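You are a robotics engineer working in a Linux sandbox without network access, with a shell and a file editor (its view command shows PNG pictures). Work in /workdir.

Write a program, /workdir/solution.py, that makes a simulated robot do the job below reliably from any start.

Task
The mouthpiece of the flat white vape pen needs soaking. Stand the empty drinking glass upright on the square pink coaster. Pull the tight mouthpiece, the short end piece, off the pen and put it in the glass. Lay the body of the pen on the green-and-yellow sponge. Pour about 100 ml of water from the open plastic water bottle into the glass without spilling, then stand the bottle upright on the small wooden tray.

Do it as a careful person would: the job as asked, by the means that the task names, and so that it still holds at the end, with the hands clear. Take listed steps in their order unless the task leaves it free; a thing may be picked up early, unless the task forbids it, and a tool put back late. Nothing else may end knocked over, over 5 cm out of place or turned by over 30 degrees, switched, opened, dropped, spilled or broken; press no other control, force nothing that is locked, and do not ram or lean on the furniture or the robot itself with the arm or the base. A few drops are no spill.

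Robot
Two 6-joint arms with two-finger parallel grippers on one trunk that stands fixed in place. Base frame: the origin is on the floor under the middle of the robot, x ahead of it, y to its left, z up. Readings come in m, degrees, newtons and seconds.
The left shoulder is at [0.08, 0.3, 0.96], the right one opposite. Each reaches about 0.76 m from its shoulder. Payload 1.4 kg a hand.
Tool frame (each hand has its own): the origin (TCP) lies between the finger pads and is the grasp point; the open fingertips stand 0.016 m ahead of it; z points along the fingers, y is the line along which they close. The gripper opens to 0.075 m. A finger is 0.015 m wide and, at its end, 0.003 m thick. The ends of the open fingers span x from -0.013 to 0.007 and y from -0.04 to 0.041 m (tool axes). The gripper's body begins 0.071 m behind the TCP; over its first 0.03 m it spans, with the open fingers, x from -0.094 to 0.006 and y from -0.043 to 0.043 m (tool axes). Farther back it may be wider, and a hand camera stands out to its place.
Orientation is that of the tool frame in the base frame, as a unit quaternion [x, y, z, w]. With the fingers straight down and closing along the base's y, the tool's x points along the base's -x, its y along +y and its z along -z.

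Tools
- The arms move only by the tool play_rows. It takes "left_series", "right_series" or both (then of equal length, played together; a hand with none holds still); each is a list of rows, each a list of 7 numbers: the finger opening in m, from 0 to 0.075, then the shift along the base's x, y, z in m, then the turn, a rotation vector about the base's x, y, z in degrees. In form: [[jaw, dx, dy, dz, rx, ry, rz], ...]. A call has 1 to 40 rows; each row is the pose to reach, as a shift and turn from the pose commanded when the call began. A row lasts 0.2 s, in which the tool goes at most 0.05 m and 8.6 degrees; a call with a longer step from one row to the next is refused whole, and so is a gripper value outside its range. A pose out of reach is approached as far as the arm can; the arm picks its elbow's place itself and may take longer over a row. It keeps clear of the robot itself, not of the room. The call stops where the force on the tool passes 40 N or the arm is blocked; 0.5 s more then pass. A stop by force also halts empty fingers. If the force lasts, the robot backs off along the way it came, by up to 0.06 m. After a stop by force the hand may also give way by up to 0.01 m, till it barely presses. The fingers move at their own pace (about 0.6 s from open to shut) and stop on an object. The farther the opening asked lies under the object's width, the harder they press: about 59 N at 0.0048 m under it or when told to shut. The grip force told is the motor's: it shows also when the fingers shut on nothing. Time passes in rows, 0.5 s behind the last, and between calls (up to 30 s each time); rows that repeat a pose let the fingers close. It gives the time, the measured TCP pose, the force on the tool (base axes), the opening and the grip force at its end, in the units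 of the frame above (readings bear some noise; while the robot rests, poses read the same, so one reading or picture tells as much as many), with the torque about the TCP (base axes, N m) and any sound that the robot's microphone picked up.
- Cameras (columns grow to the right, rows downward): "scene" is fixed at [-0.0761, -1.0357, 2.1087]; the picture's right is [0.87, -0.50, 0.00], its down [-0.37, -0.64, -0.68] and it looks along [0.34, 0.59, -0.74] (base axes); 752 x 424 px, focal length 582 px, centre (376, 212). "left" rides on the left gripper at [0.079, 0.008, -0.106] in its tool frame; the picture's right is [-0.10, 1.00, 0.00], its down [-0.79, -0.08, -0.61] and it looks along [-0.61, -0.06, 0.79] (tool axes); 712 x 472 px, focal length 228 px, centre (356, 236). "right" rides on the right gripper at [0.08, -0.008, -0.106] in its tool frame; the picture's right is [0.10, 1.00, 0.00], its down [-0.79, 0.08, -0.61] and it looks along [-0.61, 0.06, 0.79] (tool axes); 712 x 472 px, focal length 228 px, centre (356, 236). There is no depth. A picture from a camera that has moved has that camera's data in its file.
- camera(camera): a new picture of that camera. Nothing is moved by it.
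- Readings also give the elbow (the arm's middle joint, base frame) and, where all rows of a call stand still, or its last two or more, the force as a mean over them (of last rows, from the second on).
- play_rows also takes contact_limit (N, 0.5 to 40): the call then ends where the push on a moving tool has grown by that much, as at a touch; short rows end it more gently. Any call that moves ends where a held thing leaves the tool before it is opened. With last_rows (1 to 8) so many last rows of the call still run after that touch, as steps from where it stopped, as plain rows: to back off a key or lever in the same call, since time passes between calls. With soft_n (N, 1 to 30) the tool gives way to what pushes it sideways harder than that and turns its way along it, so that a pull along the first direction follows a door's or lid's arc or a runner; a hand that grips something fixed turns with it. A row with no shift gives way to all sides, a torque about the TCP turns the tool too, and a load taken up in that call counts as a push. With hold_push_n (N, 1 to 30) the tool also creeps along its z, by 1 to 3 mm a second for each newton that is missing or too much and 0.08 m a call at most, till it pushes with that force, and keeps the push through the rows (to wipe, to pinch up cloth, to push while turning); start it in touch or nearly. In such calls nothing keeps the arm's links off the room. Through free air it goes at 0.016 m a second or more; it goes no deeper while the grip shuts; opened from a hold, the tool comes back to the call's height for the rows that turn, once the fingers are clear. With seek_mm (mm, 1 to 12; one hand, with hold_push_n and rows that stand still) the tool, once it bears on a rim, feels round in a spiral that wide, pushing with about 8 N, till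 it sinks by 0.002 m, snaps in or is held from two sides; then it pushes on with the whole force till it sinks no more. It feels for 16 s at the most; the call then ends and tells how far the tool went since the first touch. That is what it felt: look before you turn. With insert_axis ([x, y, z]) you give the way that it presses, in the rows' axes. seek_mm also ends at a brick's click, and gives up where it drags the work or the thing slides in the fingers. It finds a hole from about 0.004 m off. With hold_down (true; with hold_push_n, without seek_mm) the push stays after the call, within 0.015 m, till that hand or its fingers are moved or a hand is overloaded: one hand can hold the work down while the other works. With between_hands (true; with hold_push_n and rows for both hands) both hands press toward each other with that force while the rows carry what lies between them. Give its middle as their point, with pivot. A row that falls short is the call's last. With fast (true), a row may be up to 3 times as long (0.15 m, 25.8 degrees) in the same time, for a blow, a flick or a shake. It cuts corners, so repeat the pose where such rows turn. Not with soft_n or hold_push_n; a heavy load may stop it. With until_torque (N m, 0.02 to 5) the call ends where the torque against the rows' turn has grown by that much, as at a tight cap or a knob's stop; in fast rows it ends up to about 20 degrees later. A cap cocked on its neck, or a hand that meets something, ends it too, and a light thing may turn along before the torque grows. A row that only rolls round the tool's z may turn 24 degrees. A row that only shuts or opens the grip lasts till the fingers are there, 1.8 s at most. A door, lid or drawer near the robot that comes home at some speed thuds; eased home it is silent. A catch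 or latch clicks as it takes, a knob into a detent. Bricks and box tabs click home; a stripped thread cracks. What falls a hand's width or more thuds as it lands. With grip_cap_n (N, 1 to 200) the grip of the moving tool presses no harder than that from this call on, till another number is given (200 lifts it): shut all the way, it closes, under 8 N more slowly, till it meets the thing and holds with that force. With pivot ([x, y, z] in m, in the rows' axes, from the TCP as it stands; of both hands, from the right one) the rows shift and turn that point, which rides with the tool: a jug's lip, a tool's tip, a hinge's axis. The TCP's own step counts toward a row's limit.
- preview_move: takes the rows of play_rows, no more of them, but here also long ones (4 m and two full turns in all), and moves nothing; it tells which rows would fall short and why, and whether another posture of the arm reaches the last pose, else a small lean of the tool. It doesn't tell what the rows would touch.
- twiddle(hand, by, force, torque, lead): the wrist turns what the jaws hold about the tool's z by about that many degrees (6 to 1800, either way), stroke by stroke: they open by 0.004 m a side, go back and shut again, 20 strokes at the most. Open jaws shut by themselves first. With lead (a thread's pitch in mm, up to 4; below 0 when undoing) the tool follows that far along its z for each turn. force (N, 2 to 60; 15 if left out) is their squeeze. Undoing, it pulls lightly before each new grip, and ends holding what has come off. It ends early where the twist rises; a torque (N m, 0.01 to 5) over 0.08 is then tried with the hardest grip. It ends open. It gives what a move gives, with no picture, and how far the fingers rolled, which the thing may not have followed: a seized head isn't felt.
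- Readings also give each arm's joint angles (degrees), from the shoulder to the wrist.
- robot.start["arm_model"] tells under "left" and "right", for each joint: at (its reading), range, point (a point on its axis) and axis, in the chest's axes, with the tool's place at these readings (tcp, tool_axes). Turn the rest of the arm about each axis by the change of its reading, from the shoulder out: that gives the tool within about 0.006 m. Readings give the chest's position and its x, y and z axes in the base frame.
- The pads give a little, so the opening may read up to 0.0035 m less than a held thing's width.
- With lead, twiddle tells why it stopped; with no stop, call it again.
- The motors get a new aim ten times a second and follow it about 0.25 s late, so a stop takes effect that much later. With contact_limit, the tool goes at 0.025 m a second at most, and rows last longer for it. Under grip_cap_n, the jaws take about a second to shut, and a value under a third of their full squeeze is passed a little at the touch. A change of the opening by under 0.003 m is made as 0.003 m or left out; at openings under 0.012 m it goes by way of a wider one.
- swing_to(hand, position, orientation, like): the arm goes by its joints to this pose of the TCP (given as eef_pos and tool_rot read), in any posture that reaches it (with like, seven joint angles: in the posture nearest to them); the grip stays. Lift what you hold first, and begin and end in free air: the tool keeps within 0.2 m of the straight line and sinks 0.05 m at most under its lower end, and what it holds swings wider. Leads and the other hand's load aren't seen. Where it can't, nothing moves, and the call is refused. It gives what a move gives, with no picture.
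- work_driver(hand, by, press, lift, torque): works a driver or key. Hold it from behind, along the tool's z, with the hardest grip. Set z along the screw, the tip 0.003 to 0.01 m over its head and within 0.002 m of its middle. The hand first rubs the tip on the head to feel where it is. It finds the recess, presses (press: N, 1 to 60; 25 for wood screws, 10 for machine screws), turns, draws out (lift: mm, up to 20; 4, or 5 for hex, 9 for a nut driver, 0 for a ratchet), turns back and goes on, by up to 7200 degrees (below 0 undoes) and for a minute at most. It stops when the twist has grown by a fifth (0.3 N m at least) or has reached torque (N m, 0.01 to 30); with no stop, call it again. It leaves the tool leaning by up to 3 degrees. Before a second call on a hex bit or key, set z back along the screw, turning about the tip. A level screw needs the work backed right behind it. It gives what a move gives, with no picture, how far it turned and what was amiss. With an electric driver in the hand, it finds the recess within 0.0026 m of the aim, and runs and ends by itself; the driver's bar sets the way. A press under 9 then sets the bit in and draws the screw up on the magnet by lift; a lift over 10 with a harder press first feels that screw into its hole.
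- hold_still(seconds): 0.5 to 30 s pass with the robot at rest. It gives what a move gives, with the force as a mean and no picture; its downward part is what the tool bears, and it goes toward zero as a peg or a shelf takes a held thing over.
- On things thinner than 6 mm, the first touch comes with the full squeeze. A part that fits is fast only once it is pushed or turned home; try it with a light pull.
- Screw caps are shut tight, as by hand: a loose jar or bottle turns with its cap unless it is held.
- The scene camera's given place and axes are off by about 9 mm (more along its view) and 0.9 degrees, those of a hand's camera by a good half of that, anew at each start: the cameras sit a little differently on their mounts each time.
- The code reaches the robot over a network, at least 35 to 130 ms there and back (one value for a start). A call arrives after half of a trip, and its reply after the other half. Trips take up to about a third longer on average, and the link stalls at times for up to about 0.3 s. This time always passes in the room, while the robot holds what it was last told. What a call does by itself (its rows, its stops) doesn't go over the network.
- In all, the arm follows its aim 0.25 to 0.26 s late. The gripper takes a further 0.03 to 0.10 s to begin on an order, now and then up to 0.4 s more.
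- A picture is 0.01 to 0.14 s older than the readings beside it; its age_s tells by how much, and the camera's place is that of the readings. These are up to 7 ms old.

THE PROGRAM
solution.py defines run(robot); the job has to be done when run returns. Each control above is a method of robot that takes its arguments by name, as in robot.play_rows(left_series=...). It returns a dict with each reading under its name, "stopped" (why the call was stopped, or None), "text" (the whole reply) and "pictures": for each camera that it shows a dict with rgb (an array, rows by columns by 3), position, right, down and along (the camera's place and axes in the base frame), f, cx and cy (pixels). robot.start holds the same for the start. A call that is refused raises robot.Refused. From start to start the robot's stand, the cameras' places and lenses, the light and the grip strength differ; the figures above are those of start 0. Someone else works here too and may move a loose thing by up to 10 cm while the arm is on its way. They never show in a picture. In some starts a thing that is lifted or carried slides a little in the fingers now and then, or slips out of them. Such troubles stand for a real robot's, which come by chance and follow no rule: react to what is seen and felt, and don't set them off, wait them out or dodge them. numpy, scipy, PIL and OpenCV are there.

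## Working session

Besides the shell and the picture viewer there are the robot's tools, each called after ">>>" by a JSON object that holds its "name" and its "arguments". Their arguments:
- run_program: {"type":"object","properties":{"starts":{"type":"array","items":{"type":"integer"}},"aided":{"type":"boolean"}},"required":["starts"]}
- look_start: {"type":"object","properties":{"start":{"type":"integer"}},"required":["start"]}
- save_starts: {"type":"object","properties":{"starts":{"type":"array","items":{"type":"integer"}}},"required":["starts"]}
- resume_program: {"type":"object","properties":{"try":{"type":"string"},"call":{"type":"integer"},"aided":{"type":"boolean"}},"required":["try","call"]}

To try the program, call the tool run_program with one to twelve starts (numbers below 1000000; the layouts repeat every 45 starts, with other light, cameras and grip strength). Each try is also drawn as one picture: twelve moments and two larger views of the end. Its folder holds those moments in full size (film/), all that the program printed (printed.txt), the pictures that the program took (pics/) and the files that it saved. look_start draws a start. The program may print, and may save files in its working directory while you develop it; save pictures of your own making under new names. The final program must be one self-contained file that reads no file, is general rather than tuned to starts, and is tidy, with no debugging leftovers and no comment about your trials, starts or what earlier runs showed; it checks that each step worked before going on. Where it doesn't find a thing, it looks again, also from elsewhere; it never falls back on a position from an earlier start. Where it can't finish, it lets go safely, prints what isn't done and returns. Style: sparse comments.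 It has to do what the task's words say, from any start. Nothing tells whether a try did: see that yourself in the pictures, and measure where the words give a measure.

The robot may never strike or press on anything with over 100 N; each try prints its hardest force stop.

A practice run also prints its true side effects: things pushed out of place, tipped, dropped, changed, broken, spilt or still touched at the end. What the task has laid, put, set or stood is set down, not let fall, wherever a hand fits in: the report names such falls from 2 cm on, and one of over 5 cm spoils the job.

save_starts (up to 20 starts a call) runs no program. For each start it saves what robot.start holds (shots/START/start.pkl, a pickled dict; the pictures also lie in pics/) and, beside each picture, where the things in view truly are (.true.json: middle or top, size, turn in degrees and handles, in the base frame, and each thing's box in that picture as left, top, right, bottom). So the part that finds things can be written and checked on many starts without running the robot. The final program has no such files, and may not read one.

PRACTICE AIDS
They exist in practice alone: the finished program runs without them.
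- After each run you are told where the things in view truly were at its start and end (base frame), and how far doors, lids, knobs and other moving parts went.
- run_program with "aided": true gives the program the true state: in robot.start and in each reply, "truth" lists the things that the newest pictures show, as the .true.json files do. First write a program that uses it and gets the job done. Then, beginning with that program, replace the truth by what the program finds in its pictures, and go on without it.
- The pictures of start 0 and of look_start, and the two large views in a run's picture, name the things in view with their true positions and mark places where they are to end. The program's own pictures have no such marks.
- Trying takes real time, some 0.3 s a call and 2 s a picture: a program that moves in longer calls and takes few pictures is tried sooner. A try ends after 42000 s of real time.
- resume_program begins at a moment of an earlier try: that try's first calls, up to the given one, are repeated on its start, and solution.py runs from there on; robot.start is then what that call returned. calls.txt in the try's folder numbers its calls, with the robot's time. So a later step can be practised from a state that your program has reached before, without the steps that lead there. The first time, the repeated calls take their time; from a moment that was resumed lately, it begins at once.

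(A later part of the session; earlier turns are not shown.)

```bash
cd /workdir && ls && wc -l p[0-9]_*.py && cat build.sh sol_dev.py && cat p6_job.py
```

```text
__pycache__
ba.py
ba2.py
ba3.py
build.sh
cache.py
dev.py
devrun.py
fing.py
fing2.py
fr.py
fr2.py
fr3.py
glances.pkl
hold.py
k2.py
k3.py
kin.py
lv.py
main.py
mkpen.py
mont.py
off.py
old
p1_core.py
p2_rig.py
p3_calib.py
p4_find.py
p5_cell.py
p6_job.py
pen
pics
plot.py
pnp.pkl
pnp.py
rec.py
rep.py
resp.py
runs
shots
show.py
sol_dev.py
solution.py
start0
t1.py
t10.py
t11.py
t12.py
t13.py
t14.py
t15.py
t16.py
t17.py
t18.py
t19.py
t2.py
t20.py
t21.py
t22.py
t23.py
t24.py
t25.py
t26.py
t27.py
t28.py
t3.py
t30.py
t31.py
t32.py
t33.py
t34.py
t35.py
t36.py
t37.py
t38.py
t39.py
t4.py
t40.py
t41.py
t42.py
t43.py
t44.py
t45.py
t46.py
t5.py
t6.py
t7.py
t8.py
t9.py
tab.py
v
v1.py
  187 p1_core.py
   76 p2_rig.py
  195 p3_calib.py
  282 p4_find.py
  296 p5_cell.py
  369 p6_job.py
 1405 total
cd /workdir; cat p[0-9]_*.py > main.py
import sys; sys.path.insert(0,'/workdir')
import devrun
def run(robot): devrun.go(robot)


# ---------------------------------------------------------------- the job

SWINGS = (0, 15, -15, 30, -30, 45, -45, 60, -60)
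MAT = 0.004  # height of the coaster's top and of the tray's floor
LIP = 0.21
BOTTLE_GRIP = 26
ATTEMPTS = 9
FILL = 0.0415  # 100 ml stand this high over the glass's foot
# The right hand's pose on the mouthpiece, in the pen's axes: end on, closing on the flat faces.
END_ON = pose([0.028, 0, 0.006], np.transpose([-Y, Z, -X]))


def round_balls(heights, radius):
    return np.c_[np.outer(heights, Z), radius(np.array(heights))]


def flat_balls(back, front):
    return np.linspace([back + 0.01, 0, 0.008, 0.011], [front - 0.01, 0, 0.008, 0.011], 6)


def spun(T, point, degrees):
    """A pose turned about the upright through a point."""
    return pose(point, turn(Z, degrees)) @ pose(-point) @ T


class Job(Cell):

    def __init__(self, robot):
        super().__init__(robot)
        self.pulled = self.wet = self.filled = False
        self.dry = None

    # ------------------------------------------------------------ glass and bottle

    def in_hand(self, thing):
        """A round thing's pose in the right tool's axes, with its y along the line on which the fingers close."""
        tool = self.right.pose
        return inv(tool) @ pose(self.where[thing][:3, 3], turn(Z, heading(np.cross(tool[:3, 1], Z))))

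    def pick_glass(self):
        """Pinch the rim at its side."""
        arm = self.right

        def grasps():
            rim, coaster = self.where[GLASS][:3, 3] + 0.092 * Z, self.where[COASTER][:3, 3] + 0.092 * Z
            for pitch, swing, side in itertools.product((30, 36, 42, 48, 54), SWINGS[:5], (1, -1)):
                grip = pose([-0.005, side * 0.038, -0.012], turn(X, -4 * side) @ facing(0, pitch))
                there = pose(coaster + 0.04 * Z, turn(Z, arm.bearing(coaster))) @ grip
                grasp = pose(rim, turn(Z, arm.bearing(rim) + swing)) @ grip
                yield [there, backed(grasp, 0.13), shifted(backed(grasp, 0.03), 0.025 * Z), grasp]

        if COASTER not in self.where:
            self.search(arm, COASTER)
        self.rig.grip(arm, 0.04)
        self.go(arm, self.approach(arm, GLASS, lambda: self.choose(arm, grasps(), 0.04, [GLASS])[1:]), exact=True, speed=0.06)
        hold = self.in_hand(GLASS)
        self.take(arm, Load(GLASS, hold, round_balls([0.035, 0.055], glass_radius), 0.005, arm.pose @ hold), 45)
        self.lift(arm, FOOT_MARK, 0.013, 0.025, 2.5)

    def pick_bottle(self):
        """Grip it gently round its middle."""
        arm = self.right

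        def grasps():
            foot = self.where[BOTTLE][:3, 3]
            for pitch, swing in itertools.product((72, 66, 60), SWINGS):
                grasp = pose(foot, turn(Z, arm.bearing(foot) + swing)) @ pose([0.006, 0, 0.092], facing(0, pitch))
                yield [backed(grasp, 0.15), backed(grasp, 0.08), grasp]

        self.rig.grip(arm, OPEN)
        grasp = self.approach(arm, BOTTLE, lambda: self.choose(arm, grasps(), OPEN, [BOTTLE]))
        self.go(arm, backed(grasp, 0.06), exact=True, speed=0.05)
        self.go(arm, grasp, speed=0.05)
        hold = self.in_hand(BOTTLE)
        hold[1, 3] = 0
        self.take(arm, Load(BOTTLE, hold, round_balls(np.r_[0.03:0.2:0.015], bottle_radius), 0.06, arm.pose @ hold), BOTTLE_GRIP)
        self.lift(arm, LABEL_MARK, 0.02, 0.028, 3.3)

    def over(self, base, height):
        """The right hand's poses with its round load upright over the middle of a base, and on it."""
        arm, middle = self.right, np.r_[self.where[base][:2, 3], self.table + MAT]
        upright = pose(middle) @ inv(arm.load.hold)
        goals = (spun(upright, middle, arm.bearing(middle) + swing - heading(np.cross(upright[:3, 1], Z))) for swing in SWINGS)
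        return self.choose(arm, ([shifted(goal, height * Z), goal] for goal in goals), arm.opening, [base])

    def stands_on(self, thing, base):
        if self.glance(self.right, thing) >= ASTRAY:
            self.search(self.right, thing)
        return thing.moved(self.where[base], self.where[thing]) < 0.022

    def glass_on_coaster(self):
        arm = self.right
        if not arm.load:
            self.pick_glass()
        self.approach(arm, COASTER, lambda: self.over(COASTER, 0.022), [COASTER], 0.06)
        self.lower(arm, self.over(COASTER, 0.022)[1])
        self.release(arm, 0.03, self.table + MAT)
        self.retreat(arm)
        if not self.stands_on(GLASS, COASTER):
            raise Retry('the glass stands off the coaster')

    def bottle_on_tray(self):
        """The bottle hides the tray from its own hand's camera, so the left one checks that the tray is still there."""
        arm = self.right
        if TRAY not in self.where:
            if arm.load:
                self.put_back(arm)
            self.search(arm, TRAY)
        if not arm.load:
            self.pick_bottle()
        self.travel(arm, self.over(TRAY, 0.03)[0], [TRAY], 0.06)
        self.face(self.left, self.where[TRAY][:3, 3], (0.2, 0.24, 0.28, 0.32), (35, 45, 55), (0, 12, -12), 0.05)
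        if not self.stays(self.left, TRAY):
            raise Retry('the tray has been moved')
        self.follow(arm)
        self.lower(arm, self.over(TRAY, 0.03)[1])
        self.release(arm, OPEN, self.table + MAT)
        self.retreat(arm)
        self.park(self.left)
        if not self.stands_on(BOTTLE, TRAY):
            raise Retry('the bottle stands off the tray')

    # ------------------------------------------------------------ pen

    def pick_flat(self, arm, thing, balls, backs=(0.04, 0.032, 0.05), spins=(0,)):
        """Grip the pen or a part of it by its narrow sides, the fingers leaning toward the mouthpiece's end."""
        def grasps():
            for pitch, back, spin in itertools.product((38, 30, 20, 8), backs, spins):
                grasp = self.where[thing] @ pose([-back, 0, 0.017], facing(spin, pitch))
                yield [backed(grasp, 0.13), backed(grasp, 0.06), grasp]

        self.rig.grip(arm, 0.04)
        self.lower(arm, self.approach(arm, thing, lambda: self.choose(arm, grasps(), 0.04, [thing])))
        seen = inv(arm.pose) @ self.where[thing]
        hold = pose(seen[:3, 3] * [1, 0, 1], turn(Y, np.degrees(np.arctan2(seen[0, 2], seen[2, 2]))))
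        self.take(arm, Load(thing, hold, balls, 0.022, arm.pose @ hold))
        self.go(arm, shifted(arm.pose, 0.035 * Z), speed=0.06)

    def pull_mouthpiece(self):
        left, right = self.rig.arms
        pen = left.load

        def meetings():
            for height, y in itertools.product((0.19, 0.23, 0.27), (0, 0.05)):
                place = pose([0.46, y, self.table + height], turn(Z, -110) @ turn(Y, -15) @ turn(X, 35))
                yield [left.sprung(place @ inv(pen.hold), -force * place[:3, 0]) for force in (0, 15, 30, 40)]

        holding = self.choose(left, meetings(), left.opening, [right], wanted=0.03)[0]
        self.rig.grip(right, 0.04)
        self.travel(right, backed(holding @ pen.hold @ END_ON, 0.12))
        self.travel(left, holding)
        self.go(right, backed(left.pose @ pen.hold @ END_ON, 0.04), speed=0.08)
        self.go(right, left.pose @ pen.hold @ END_ON, exact=True, speed=0.06)
        sponge = self.where[SPONGE][:3, 3] if SPONGE in self.where else pen.refuge[:3, 3]
        refuge = pose(sponge + 0.055 * Z, facing(right.bearing(sponge), 35)) @ inv(END_ON)
        self.take(right, Load(MOUTHPIECE, inv(END_ON), np.array([(0.006, y, 0.006, 0.008) for y in (-0.005, 0.005)]), 0.012, refuge))
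        axis, held = (left.pose @ pen.hold)[:3, 0], {left: left.pose, right: right.pose}
        self.rig.heard = ''
        for force in range(3, 52, 3):
            stop = self.rig.move(held, pushes={left: -force * axis, right: force * axis})
            apart = (right.pose - held[right] - left.pose + held[left])[:3, 3] @ axis > 0.015
            if stop or apart:
                break
        log('pull', force, self.rig.heard)
        if stop or apart:
            left.push = right.push = np.zeros(3)
        self.pulled = 'pop' in self.rig.heard or (apart and not self.lost(left) and not self.lost(right))
        if not self.pulled:
            self.rig.move({arm: arm.pose for arm in held}, pushes={arm: np.zeros(3) for arm in held})
            right.load = None
            self.rig.grip(right, 0.04)
            self.go(right, backed(right.pose, 0.1))
            raise Retry('the mouthpiece did not come off')
        left.load = Load(PEN_BODY, pen.hold, flat_balls(-BODY, 0), pen.width, pen.refuge)
        self.go(right, backed(right.pose, 0.03))

    def mouthpiece_in_glass(self):
        arm = self.right

        def dips():
            foot = self.where[GLASS][:3, 3]
            ahead = arm.bearing(foot)
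            for height, pitch, out in itertools.product(np.r_[0.04:0.08:0.003], range(20, 48, 4), np.r_[-0.006:0.022:0.002]):
                dip = pose(foot + out * level(ahead) + height * Z, facing(ahead, pitch))
                above = pose(foot + 0.13 * Z, facing(ahead, 46))
                yield [backed(above, 0.08), above, dip]

        if not self.pulled:
            if self.left.load:
                self.put_back(self.left)
            self.pick_flat(self.left, PEN, flat_balls(-BODY, CAP))
            self.pull_mouthpiece()
        if self.left.load:
            self.travel(self.left, shifted(self.left.load.refuge @ inv(self.left.load.hold), 0.035 * Z))
        if not arm.load:
            if self.soaks(-25, 25):
                return self.park(arm)
            self.search(arm, MOUTHPIECE)
            self.pick_flat(arm, MOUTHPIECE, flat_balls(-CAP / 2, CAP / 2), [0], (0, 180, 90, 270))
        jaw = arm.opening + 0.007
        dip = self.approach(arm, GLASS, lambda: self.choose(arm, dips(), jaw, wanted=0.011))
        self.go(arm, shifted(dip, 0.025 * Z), exact=True, speed=0.05)
        self.go(arm, dip, exact=True, speed=0.03)
        self.release(arm, jaw, self.table)
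        self.go(arm, [shifted(dip, 0.04 * Z), backed(shifted(dip, 0.07 * Z), 0.05)], speed=0.05)
        if not self.stands_on(GLASS, COASTER):
            self.attempt(self.glass_on_coaster)
        if not self.soaks(None):
            raise Retry('the mouthpiece is not seen in the glass')
        return self.park(arm)

    def soaks(self, *swings):
        """Whether the right camera sees the mouthpiece in the glass, from where it is (None) or from the given sides."""
        for swing in swings:
            if swing is not None:
                self.face(self.right, self.where[GLASS][:3, 3] + 0.05 * Z, (0.12, 0.16, 0.2), (30, 40, 20), (swing, swing / 2), 0.04)
                self.glance(self.right, GLASS)
            if holds_mouthpiece(self.look(self.right), self.where[GLASS][:3, 3]) > 0.07:
                return True
        return False

    def body_on_sponge(self):
        arm = self.left

        def rests():
            sponge = self.where[SPONGE]
            ahead = arm.bearing(sponge[:3, 3])
            for swing in sorted(SWINGS, key=lambda swing: abs(wrap(ahead + swing - heading(sponge[:3, 0]), 180))):
                rest = pose(sponge[:3, 3] + PAD * Z, turn(Z, ahead + swing)) @ pose(BODY / 2 * X) @ inv(arm.load.hold)
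                yield [backed(shifted(rest, 0.03 * Z), 0.08), shifted(rest, 0.03 * Z), rest]

        if not arm.load:
            self.pick_flat(arm, PEN_BODY, flat_balls(-BODY, 0))
        self.lower(arm, self.approach(arm, SPONGE, lambda: self.choose(arm, rests(), 0.032, [SPONGE])))
        self.release(arm, 0.032, self.table + PAD)
        self.go(arm, [shifted(arm.pose, 0.03 * Z), backed(shifted(arm.pose, 0.03 * Z), 0.08)], speed=0.06)
        if lies_on_sponge(self.look(arm), self.where[PEN_BODY], self.where[SPONGE]) > 0.6:
            self.where[PEN_BODY][2, 3] = self.table
            raise Retry("the pen's body is not seen on the sponge")

    # ------------------------------------------------------------ pouring

    def tipped(self, yaw, aside, tilt):
        """The right hand's pose with the bottle tilted toward the glass, its lip just clear of the rim."""
        toward = level(yaw + aside)
        back = np.interp(tilt, [0, 30, 45, 60], [0.1, 0.042, 0.02, 0.016])
        up = np.interp(tilt, [0, 30, 45, 60, 75, 90], [0.231, 0.218, 0.191, 0.156, 0.133, 0.124])
        lip = self.where[GLASS][:3, 3] - back * toward + up * Z
        return pose(lip, turn(np.cross(Z, toward), tilt) @ turn(Z, yaw)) @ pose(-LIP * Z) @ inv(self.right.load.hold)

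    def water_in_glass(self):
        arm = self.right
        if self.filled:
            return
        if self.dry is None:
            self.face(self.left, self.where[GLASS][:3, 3], (0.15, 0.18, 0.22), (45, 38, 30), (0, -15, 15, -30), 0.03)
        if not arm.load:
            self.pick_bottle()
        if self.dry is None and not self.stays(self.left, GLASS):
            self.put_back(arm)
            self.park(self.left)
            self.glass_on_coaster()
            raise Retry('the glass has been moved')
        ahead = arm.bearing(self.where[GLASS][:3, 3])
        ways = [(ahead + swing, aside) for aside in (55, 45, 65) for swing in (-15, 0, -30, 15, -45, 30)]
        options = [[self.tipped(*way, tilt) for tilt in range(0, 106, 15)] for way in ways]
        arc = self.choose(arm, options, arm.opening, wanted=0.012)
        way = next(way for way, option in zip(ways, options) if option is arc)
        self.travel(arm, arc[0], speed=0.06)
        try:
            self.carry(arm, [self.tipped(*way, tilt) for tilt in (15, 30, 40)])
            self.fill(way)
            self.filled = True
        finally:
            if not self.lost(arm):
                tilts = np.arange(lean(arm.pose @ arm.load.hold) // 15 * 15, 40, -15)
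                self.go(arm, [arm.pose] + [self.tipped(*way, tilt) for tilt in tilts], speed=0.06)
                if not arm.load.slipped:
                    self.carry(arm, [self.tipped(*way, tilt) for tilt in (30, 15, 0) if tilt < lean(arm.pose @ arm.load.hold)])

    def gauge(self):
        """The water's height in the glass, by the left camera."""
        view = self.look(self.left)
        starts = (shifted(seen_along(view, self.where[GLASS]), up * Z) for up in (0, -0.003, 0.003))
        glass, quality = max((GLASS.fit([view], start, (0, 0.5, 0.5, 0, 0, 0)) for start in starts), key=lambda fit: fit[1])
        log('rim', round(quality, 2), 1000 * (glass - self.where[GLASS])[:3, 3])
        if quality < 0.1:
            self.dry = self.dry if self.wet else None
            raise Retry('the glass is not under the bottle')
        self.dry = self.dry or (view, glass[:3, 3])
        return water_level(view, *self.dry)

    def fill(self, way):
        """Tilt by small steps while the level is watched; pause to read it calm, and top up if need be."""
        arm, tilt = self.right, 40
        first = water = self.gauge()
        for _ in range(4):
            rise = 0
            if water > FILL - 0.003:
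                return
            while water + 0.5 * rise < FILL - 0.002:
                if tilt > 110:
                    raise Failed('the bottle gives too little water')
                if rise < 0.0015:
                    self.follow(arm)
                    flowing = water > first + 0.002
                    tilt += np.interp(FILL - water, [0.006, 0.014], [0.5, 1]) if flowing else np.interp(tilt, [45, 75], [5, 2])
                self.go(arm, self.tipped(*way, tilt))
                self.wet |= tilt > 70
                rise = max(self.gauge() - water, 0)
                water += rise
                log('tilt', round(tilt, 1))
            self.go(arm, self.tipped(*way, tilt - 12), spin=40)
            self.rig.wait(1.5)
            water, tilt = self.gauge(), tilt - 1
        raise Failed('the level in the glass stays too low')

    # ------------------------------------------------------------ troubles

    def recover(self):
        """Back away from a load that has left the fingers, and set down one that has slipped in them."""
        for arm in self.rig.arms:
            if self.lost(arm):
                arm.push = np.zeros(3)
                self.release(arm, min(arm.load.width + 0.025, OPEN), self.table)
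                self.retreat(arm)
            elif arm.load and arm.load.slipped:
                self.put_back(arm)

    def attempt(self, step):
        for left in reversed(range(ATTEMPTS)):
            try:
                self.recover()
                return step()
            except Retry as trouble:
                log('RECOVER', trouble)
                if not left:
                    raise

    def withdraw(self, arm):
        """Set down whatever the hand still holds, and take it away."""
        if arm.load:
            self.put_back(arm)
        if self.where:
            self.park(arm)


def run(robot):
    job = Job(robot)
    steps = [('looking over the table', job.survey),
             ('standing the glass on the coaster', job.glass_on_coaster),
             ('putting the mouthpiece in the glass', job.mouthpiece_in_glass),
             ("laying the pen's body on the sponge", job.body_on_sponge),
             ('pouring the water', job.water_in_glass),
             ('standing the bottle on the tray', job.bottle_on_tray)]
    try:
        while steps:
            job.attempt(steps[0][1])
            steps.pop(0)
    except Exception as trouble:
        log(__import__('traceback').format_exc())
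        print(f'Not done: {", ".join(name for name, _ in steps)} ({trouble})')
    for arm in (job.right, job.left):
        try:
            job.attempt(lambda: job.withdraw(arm))
        except Exception as trouble:
            print(f'Not done: taking the {arm.name} hand clear ({trouble})')
```

```bash
cd /workdir && cat p1_core.py p2_rig.py
```

```text
"""Soak the vape pen's mouthpiece: glass on the coaster, mouthpiece in the glass, pen on the sponge, pour, bottle on the tray."""
import itertools

import cv2
import numpy as np
from scipy import ndimage, sparse
from scipy.spatial import cKDTree
from scipy.spatial.transform import Rotation

X, Y, Z = np.eye(3)
OPEN = 0.075
TIP = 0.016
# Outline of the +y finger in tool axes, y counted from its pad: front edge, tip, back edge.
FINGER = np.array([[6, 21.1, -46.5], [6, 6.8, -11.7], [6, 2.5, 12.2], [5, 1.3, 15.6],
                   [3, 0.5, 16.4], [-7, 0.5, 16.2], [-28.7, 0.5, -11]]) / 1000
JOINTS = [0, 1, 3, 4, 5, 6]
LINK_WEIGHTS = np.array([14, 10, 5, 4, 7])
STIFFNESS = np.array([80, 80, 80, 12, 10, 10])
FRICTION = np.radians([0.23, 0.25, 0.17, 0.33, 0.33, 0.27])


class Failed(Exception):
    """A step can't be finished."""


class Retry(Failed):
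    """A step went wrong in a way that a new attempt may mend."""


# ---------------------------------------------------------------- geometry

def unit(v):
    return v / np.linalg.norm(v, axis=-1, keepdims=True)


def matrix(vector):
    return Rotation.from_rotvec(vector).as_matrix()


def turn(axis, degrees):
    return matrix(np.radians(degrees) * np.asarray(axis, float))


def rotvec(R):
    return Rotation.from_matrix(R).as_rotvec()


def heading(v):
    return np.degrees(np.arctan2(v[1], v[0]))


def lean(T):
    """Degrees between a pose's z and the upright."""
    return np.degrees(np.arccos(np.clip(T[2, 2], -1, 1)))


def level(degrees):
    return turn(Z, degrees)[:, 0]


def wrap(degrees, period=360):
    return (degrees + period / 2) % period - period / 2


def facing(yaw, pitch, roll=0):
    """Tool axes: pitch 0 points the fingers down, pitch 90 level along yaw."""
    return turn(Z, yaw) @ turn(Y, 180 - pitch) @ turn(Z, roll)


def pose(position, axes=np.eye(3)):
    T = np.eye(4)
    T[:3, :3], T[:3, 3] = axes, position
    return T


def shifted(T, by):
    return pose(T[:3, 3] + by, T[:3, :3])


def apply(T, points):
    return np.asarray(points) @ T[:3, :3].T + T[:3, 3]


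def blend(A, B, share):
    R = matrix(share * rotvec(B[:3, :3] @ A[:3, :3].T))
    return pose(A[:3, 3] + share * (B[:3, 3] - A[:3, 3]), R @ A[:3, :3])


def gap(A, B):
    """Distance (m) and angle (degrees) between two poses."""
    return np.linalg.norm(A[:3, 3] - B[:3, 3]), np.degrees(np.linalg.norm(rotvec(A[:3, :3] @ B[:3, :3].T)))


inv = np.linalg.inv


# ---------------------------------------------------------------- arms

class Arm:
    """One arm. 'Told' poses are those of the readings; all other poses are true ones, after calibration."""

    def __init__(self, name, start):
        model, chest = start['arm_model'][name], np.array(start['chest position'])
        self.name = name
        self.side = 1 if name == 'left' else -1
        self.home = np.radians(model['at'])[JOINTS]
        self.range = np.radians(model['range'])[JOINTS]
        self.points = np.array(model['point'])[JOINTS] + chest
        self.axes = unit(np.array(model['axis'])[JOINTS])
        self.tool = pose(chest + model['tcp'], Rotation.from_matrix(np.transpose(model['tool_axes'])).as_matrix())
        self.base, self.offset, self.flex = np.eye(4), np.zeros(6), np.zeros(6)
        self.sense, self.push = np.zeros(6), np.zeros(3)
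        self.read(start)
        self.command = self.told
        self.jaw, self.load = OPEN, None
        self.mount = inv(self.told) @ camera_pose(start['pictures'][name])

    def read(self, reply):
        name = self.name
        self.told = pose(reply[name + '_eef_pos'], Rotation.from_quat(reply[name + '_tool_rot']).as_matrix())
        self.q = self.solve(self.chain, self.told, np.radians(reply[name + '_joint angles'])[JOINTS])[0]
        self.pose = self.actual(self.q)[0]
        self.opening = reply[name + '_opening']
        self.force = np.array(reply.get(name + '_mean force', reply[name + '_ft_force']))

    def chain(self, q, T=np.eye(4)):
        """Tool pose, and each joint's point and axis."""
        points, axes = [], []
        for R, point, axis in zip(matrix(self.axes * (q - self.home)[:, None]), self.points, self.axes):
            points.append(apply(T, point))
            axes.append(T[:3, :3] @ axis)
            T = T @ pose(point - R @ point, R)
        return T @ self.tool, np.array(points), np.array(axes)

    def burden(self, q):
        """Torque that the arm's own weight puts on each joint."""
        tool, points, axes = self.chain(q)
        centres = np.vstack([(points[1:4] + points[2:5]) / 2, points[5], apply(tool, [-0.04, 0, -0.09])])
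        torques = np.einsum('jlk,jk->jl', np.cross(centres - points[:, None], -Z), axes)
        return np.triu(torques, -1) @ LINK_WEIGHTS

    def actual(self, q, play=0):
        """The chain as it truly stands at these readings."""
        return self.chain(q + self.offset + self.flex * self.burden(q) + play, self.base)

    def friction(self, q):
        return FRICTION + 0.0008 * np.abs(self.burden(q))

    def lag(self, q, push):
        """How far the joints trail their aim through friction, and through a force that the hand exerts."""
        tool, points, axes = self.chain(q)
        return self.friction(q) * self.sense + np.cross(axes, tool[:3, 3] - points) @ push / STIFFNESS

    def sprung(self, T, push):
        """Where the hand flies from a pose when what it pushes against gives way."""
        q = self.solve(self.actual, T, self.home)[0]
        return self.actual(q + self.lag(q, push))[0]

    def solve(self, model, T, q, margin=-0.05):
        """Joint readings for a pose, and whether they reach it."""
        for _ in range(60):
            now, points, axes = model(q)
            miss = np.r_[T[:3, 3] - now[:3, 3], 0.2 * rotvec(T[:3, :3] @ now[:3, :3].T)]
            if np.linalg.norm(miss) < 2e-5:
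                return q, True
            J = np.vstack([np.cross(axes, now[:3, 3] - points).T, 0.2 * axes.T])
            step = J.T @ np.linalg.solve(J @ J.T + 5e-5 * np.eye(6), miss)
            q = np.clip(q + step * min(1, 0.3 / np.abs(step).max()), self.range[:, 0] + margin, self.range[:, 1] - margin)
        return q, False

    def slack(self, poses, q):
        """Degrees that the joints keep from their limits on the way from q through poses; an elbow near straight would wobble."""
        least = np.inf
        for T in poses:
            q, reached = self.solve(self.actual, T, q)
            if not reached:
                return -1
            least = min(least, (q - self.range[:, 0]).min(), (self.range[:, 1] - q).min(), q[2] - np.radians(33))
        return np.degrees(least)

    def bearing(self, point):
        return heading(point - self.points[0])


def camera_pose(picture):
    axes = np.transpose([picture['right'], picture['down'], picture['along']])
    return pose(picture['position'], Rotation.from_matrix(axes).as_matrix())


class Rig:
    """Moves the arms through true poses and takes pictures."""

    def __init__(self, robot):
        self.robot = robot
        self.left, self.right = Arm('left', robot.start), Arm('right', robot.start)
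        self.arms = (self.left, self.right)
        self.heard = ''

    def play(self, commands, **options):
        """Send told poses, a list for each arm; gives why the robot stopped early, if it did."""
        count = max(map(len, commands.values()))
        tracks = [[arm.command] + poses + poses[-1:] * (count - len(poses)) for arm, poses in commands.items()]
        rows = []
        for n in range(count):
            parts = 1 + int(max(max(np.divide(gap(track[n], track[n + 1]), (0.048, 8.3))) for track in tracks))
            rows += [[blend(track[n], track[n + 1], (k + 1) / parts) for track in tracks] for k in range(parts)]
        for first in range(0, len(rows), 40):
            batch = dict(zip(commands, zip(*rows[first:first + 40])))
            reply = self.robot.play_rows(**options, **{arm.name + '_series': [
                [float(arm.jaw), *(T[:3, 3] - arm.command[:3, 3]).tolist(),
                 *np.degrees(rotvec(T[:3, :3] @ arm.command[:3, :3].T)).tolist()] for T in poses] for arm, poses in batch.items()})
            self.note(reply)
            stop = reply['stopped'] or next((line for line in reply['text'].splitlines() if 'out of reach' in line), None)
            for arm, poses in batch.items():
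                arm.command = poses[-1]
                if stop:
                    arm.command, arm.sense = arm.told, np.zeros(6)
            if stop:
                return stop
        return None

    def note(self, reply):
        self.heard += ' '.join(line for line in reply['text'].splitlines() if line.startswith('heard'))
        for arm in self.arms:
            arm.read(reply)

    def move(self, routes, speed=0.12, spin=22, pushes=None, **options):
        """Ease each arm through its poses along straight lines; pushes are the forces that the hands take up meanwhile."""
        commands = {}
        for arm, route in routes.items():
            q, start, commands[arm] = arm.q, arm.pose, []
            lead = arm.solve(arm.chain, arm.command, q)[0] - q - arm.lag(q, arm.push)
            lead -= np.clip(0.7 * lead, -0.8 * arm.friction(q), 0.8 * arm.friction(q))
            push = (pushes or {}).get(arm, arm.push)
            for goal in route if isinstance(route, list) else [route]:
                rows = int(5 * max(np.divide(gap(start, goal), (speed, spin)))) + (2 if push is arm.push else 5)
                for share in np.arange(1, rows + 1) / rows:
                    before, q = q, arm.solve(arm.actual, blend(start, goal, share ** 2 * (3 - 2 * share)), q, margin=0.01)[0]
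                    arm.sense = np.clip(arm.sense + (q - before) / 0.001, -1, 1)
                    commands[arm].append(arm.chain(q + lead + arm.lag(q, arm.push + share * (push - arm.push)))[0])
                if max(np.divide(gap(arm.actual(q)[0], goal), (0.02, 8))) > 1 or abs(q - before).max() > 0.4:
                    return 'its joints cannot follow the way'
                start, arm.push = goal, push
        return self.play(commands, **options)

    def settle(self, arm, goal, within=0.0016, **options):
        """Move, then correct for what the soft joints leave, unless something holds the hand up."""
        for count in range(4):
            stop = self.move({arm: goal}, **options)
            goal = goal[-1] if isinstance(goal, list) else goal
            if stop or gap(arm.pose, goal)[0] < within or (count and arm.pose[2, 3] > goal[2, 3] + 0.005):
                return stop
        return None

    def grip(self, arm, jaw, force=200):
        arm.jaw = jaw
        self.play({arm: [arm.command] * 2}, grip_cap_n=force)

    def wait(self, seconds):
        self.note(self.robot.hold_still(seconds=seconds))

    def look(self, arm):
        return View(arm, self.robot.camera(camera=arm.name)['pictures'][arm.name])
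```

```bash
cd /workdir && cat p3_calib.py
```

```text
# ---------------------------------------------------------------- pictures

def finger_outline(side, opening):
    return (FINGER + [0, opening / 2, 0]) * [1, side, 1]


class View:
    """A hand camera's picture together with the arm's state."""

    def __init__(self, arm, picture):
        self.arm, self.q, self.opening = arm, arm.q, arm.opening
        self.rgb = picture['rgb']
        self.f, self.centre = picture['f'], np.array([picture['cx'], picture['cy']]) - 0.5
        smooth = cv2.GaussianBlur(self.rgb.astype(np.float32), (0, 0), 0.6) + 6
        bright = smooth.sum(2)
        logs = np.log(smooth / np.median(smooth[bright >= np.percentile(bright, 70)], 0))
        self.shade, self.tint = logs.mean(2), (logs[..., 0] - logs[..., 1]) + 1j * (logs[..., 2] - logs[..., 1])
        self.locate()

    def locate(self):
        self.tool = self.arm.actual(self.q)[0]
        self.camera = self.tool @ self.arm.mount
        hidden = np.zeros(self.rgb.shape[:2], np.uint8)
        body = list(itertools.product((-0.09, 0.007), (-0.05, 0.05), (-0.061, -0.09)))
        motor = list(itertools.product((-0.07, -0.02), (-0.033, 0.033), (-0.07, -0.16)))
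        for part in [body, motor] + [np.vstack([finger_outline(side, self.opening), [
                (x, side * (self.opening / 2 + y), -0.065) for x in (-0.09, 0.007) for y in (0, 0.027)]]) for side in (1, -1)]:
            corners = self.project(apply(self.tool, part))
            cv2.fillConvexPoly(hidden, cv2.convexHull(np.round(corners).astype(np.int32)), 1)
        self.free = 1 - cv2.dilate(hidden, np.ones((5, 5), np.uint8))
        self.free[:2] = self.free[-2:] = self.free[:, :2] = self.free[:, -2:] = 0

    def project(self, points):
        local = (points - self.camera[:3, 3]) @ self.camera[:3, :3]
        depth = local[..., 2:]
        return np.where(depth > 0.005, local[..., :2] / np.maximum(depth, 0.005) * self.f + self.centre, -1e4)

    def rays(self, pixels):
        flat = (np.asarray(pixels) - self.centre) / self.f
        return unit(np.concatenate([flat, np.ones_like(flat[..., :1])], -1)) @ self.camera[:3, :3].T


def sample(image, pixels):
    """Bilinear lookup; zero outside the picture."""
    flat = pixels.astype(np.float32).reshape(-1, pixels.shape[-2], 2)
    return cv2.remap(image, flat, None, cv2.INTER_LINEAR).reshape(pixels.shape[:-1])


def along(line, count):
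    """Evenly spread points on each piece of a polyline, with their directions."""
    line = np.asarray(line, float)
    share = (np.arange(count) + 0.5)[:, None, None] / count
    step = np.diff(line, axis=0)
    return (line[:-1] + share * step).reshape(-1, 3), np.tile(unit(step), (count, 1))


def climb(score, start, steps, rounds=12):
    """Pattern search for the best parameters; score takes rows of them."""
    best, steps = np.array(start, float), np.array(steps, float)
    grid = np.array(list(itertools.product(*[(0, -1, 1) if step else (0,) for step in steps])))
    for _ in range(rounds):
        trials = best + grid * steps
        scores = score(trials)
        best, steps = trials[scores.argmax()], steps * (0.9 if scores.argmax() else 0.5)
    return best, scores.max()


# ---------------------------------------------------------------- calibration

def fit_mount(arm, views):
    """Shift the camera on its mount until the open fingers appear where they are seen."""
    view = views[0]
    points, normals = [], []
    for side in (1, -1):
        spots, directions = along(finger_outline(side, view.opening)[:6], 6)
        a, b = (view.project(apply(view.tool, p)) for p in (spots, spots + 0.001 * directions))
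        points.append(spots)
        normals.append(side * unit(b - a)[:, ::-1] * [-1, 1])
    points, normals = np.vstack(points), np.vstack(normals)

    def score(shifts, reach):
        pixels = view.project(apply(view.tool, points - shifts[:, None]))
        steps = [sample(v.shade, pixels + reach * normals) - sample(v.shade, pixels - reach * normals) for v in views]
        return np.tanh(np.maximum(steps, 0)).mean((0, 2))

    grid = np.array(list(itertools.product(np.arange(-0.022, 0.0221, 0.002), repeat=3)))
    rough = grid[score(grid, 3).argmax()]
    shift, quality = climb(lambda shifts: score(shifts, 1.2), rough, [0.0015] * 3)
    if quality > 0.15:
        arm.mount = shifted(arm.mount, shift)
    return quality > 0.15


def feature_tracks(views):
    """Spots seen in several pictures: for each sighting its view, its track and its pixel."""
    sift = cv2.SIFT_create(1500, contrastThreshold=0.02, enable_precise_upscale=True)
    features = []
    for view in views:
        grey = np.uint8(255 * (view.rgb.mean(2) / 255) ** 0.7)
        keys, codes = sift.detectAndCompute(grey, cv2.erode(view.free, np.ones((15, 15), np.uint8)))
        features.append((np.array([key.pt for key in keys]), np.sqrt(codes / codes.sum(1, keepdims=True))))
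    first = np.cumsum([0] + [len(pixels) for pixels, _ in features])
    links = []
    for i, j in itertools.combinations(range(len(views)), 2):
        alike = features[i][1] @ features[j][1].T
        a, b = np.arange(len(alike)), alike.argmax(1)
        best, mutual = alike[a, b], alike.argmax(0)[b] == a
        alike[a, b] = 0
        keep = mutual & (1 - best < 0.56 * (1 - alike.max(1)))
        a, b = a[keep], b[keep]
        if len(a) < 20:
            continue
        flat = [(features[k][0][n] - views[k].centre) / views[k].f for k, n in ((i, a), (j, b))]
        agree = cv2.findEssentialMat(*flat, np.eye(3), cv2.USAC_MAGSAC, 0.999, 1.5 / views[i].f)[1]
        if agree is not None and agree.sum() >= 20:
            links.append(np.c_[first[i] + a, first[j] + b][agree.ravel() > 0])
    if not links:
        raise Failed('the pictures share no features to calibrate on')
    links = np.vstack(links)
    graph = sparse.coo_matrix((np.ones(len(links)), links.T), shape=(first[-1], first[-1]))
    track = sparse.csgraph.connected_components(graph, directed=False)[1]
    seen_in = np.repeat(np.arange(len(views)), np.diff(first))
    sightings = np.bincount(track)
    distinct = np.bincount(np.unique(np.c_[track, seen_in], axis=0)[:, 0])
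    keep = ((sightings >= 3) & (sightings == distinct))[track]
    return seen_in[keep], np.unique(track[keep], return_inverse=True)[1], np.vstack([p for p, _ in features])[keep]


def block_rows(blocks, column, width):
    """Sparse matrix with one block in each row of blocks."""
    return sparse.bsr_matrix((blocks, column, np.arange(len(blocks) + 1)),
                             shape=(len(blocks) * blocks.shape[1], width * blocks.shape[2])).tocsr()


def calibrate(arms, views):
    """Bundle adjustment for the joints' zero offsets and the cameras' mounts; gives the room's points and the error."""
    mount_spread = [0.0005 if fit_mount(arm, [v for v in views if v.arm is arm]) else 0.005 for arm in arms]
    for view in views:
        view.locate()
    seen_in, track, pixels = feature_tracks(views)
    f, count = views[0].f, track.max() + 1
    flat = (pixels - views[0].centre) / f
    mounts = [arm.mount for arm in arms]
    # Unknowns of an arm: joint offsets, flex, its camera's turn and shift, its shift at home. Of a picture: the joints' play.
    spread = np.concatenate([np.repeat([0.012, 0.05, 0.003, 0.007, s, 0.002], [3, 3, 6, 3, 3, 3]) for s in mount_spread]
                            + [[0.0015] * 6 * len(views)])
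    guess, points = np.zeros(len(spread)), None
    for tolerance in (40, 30, 20, 10, 5, 3, 2, 1.5, 1, 1, 0.7, 0.7, 0.7, 0.7):
        for arm, mount, own in zip(arms, mounts, guess[:21 * len(arms)].reshape(-1, 21).copy()):
            arm.offset, arm.flex, arm.base = own[:6], own[6:12], np.eye(4)
            arm.mount = pose(own[15:18], matrix(own[12:15])) @ mount
            arm.base = pose(own[18:] + (arm.tool - arm.actual(arm.home)[0])[:3, 3])
        cameras, effect = np.zeros((len(views), 4, 4)), np.zeros((len(views), 6, len(guess)))
        for k, view in enumerate(views):
            arm = view.arm
            own, play = 21 * arms.index(arm), 21 * len(arms) + 6 * k
            tool, pivots, axes = arm.actual(view.q, guess[play:play + 6])
            cameras[k] = tool @ arm.mount
            joints = np.c_[axes, np.cross(axes, cameras[k, :3, 3] - pivots)]
            at_home = np.c_[0 * axes, np.cross(arm.axes, arm.tool[:3, 3] - arm.points)]
            R = tool[:3, :3].T
            effect[k, :, own:own + 21] = np.vstack([
                joints - at_home, joints * arm.burden(view.q)[:, None] - at_home * arm.burden(arm.home)[:, None],
                np.c_[R, np.cross(R, cameras[k, :3, 3] - tool[:3, 3])], np.c_[0 * R, R], np.eye(6)[3:]]).T
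            effect[k, :, play:play + 6] = joints.T
        R, eye = cameras[seen_in, :3, :3], cameras[seen_in, :3, 3]
        if points is None:
            rays = unit(np.einsum('nij,nj->ni', R, np.c_[flat, np.ones(len(flat))]))
            points = np.array([ndimage.mean(c, track, range(count)) for c in (eye + 0.5 * rays).T]).T
        offsets = points[track] - eye
        local = np.einsum('nji,nj->ni', R, offsets)
        depth = np.maximum(local[:, 2:], 0.03)
        miss = f * (local[:, :2] / depth - flat)
        error = np.linalg.norm(miss, axis=1)
        weight = 2 * (local[:, 2] > 0.05) / np.hypot(1, error / tolerance) * np.where(error > 6 * tolerance, 0.05, 1)
        slope = np.concatenate([np.tile(np.eye(2), (len(flat), 1, 1)), -(local[:, :2] / depth)[..., None]], 2)
        by_point = (f * weight / depth[:, 0])[:, None, None] * slope @ R.transpose(0, 2, 1)
        Jc = block_rows(np.concatenate([np.cross(by_point, offsets[:, None]), -by_point], 2), seen_in, len(views))
        Jp = block_rows(by_point, track, count)
        normal = np.tile(100 * np.eye(3), (count, 1, 1))
        np.add.at(normal, track, by_point.transpose(0, 2, 1) @ by_point)
        loose, link = block_rows(inv(normal), np.arange(count), count), Jc.T @ Jp
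        miss, effect = (miss * weight[:, None]).ravel(), effect.reshape(-1, len(guess))
        step = -np.linalg.solve(effect.T @ (Jc.T @ Jc - link @ loose @ link.T).toarray() @ effect + np.diag(spread ** -2),
                                effect.T @ (Jc.T @ miss - link @ (loose @ (Jp.T @ miss))) + guess / spread ** 2)
        points = points - (loose @ (Jp.T @ miss + link.T @ (effect @ step))).reshape(-1, 3)
        guess += step
    for arm in arms:
        arm.pose = arm.actual(arm.q)[0]
    for view, camera in zip(views, cameras):
        view.locate()
        view.camera = camera
    return points[ndimage.maximum(error, track, range(count)) < 1], np.median(error)
```

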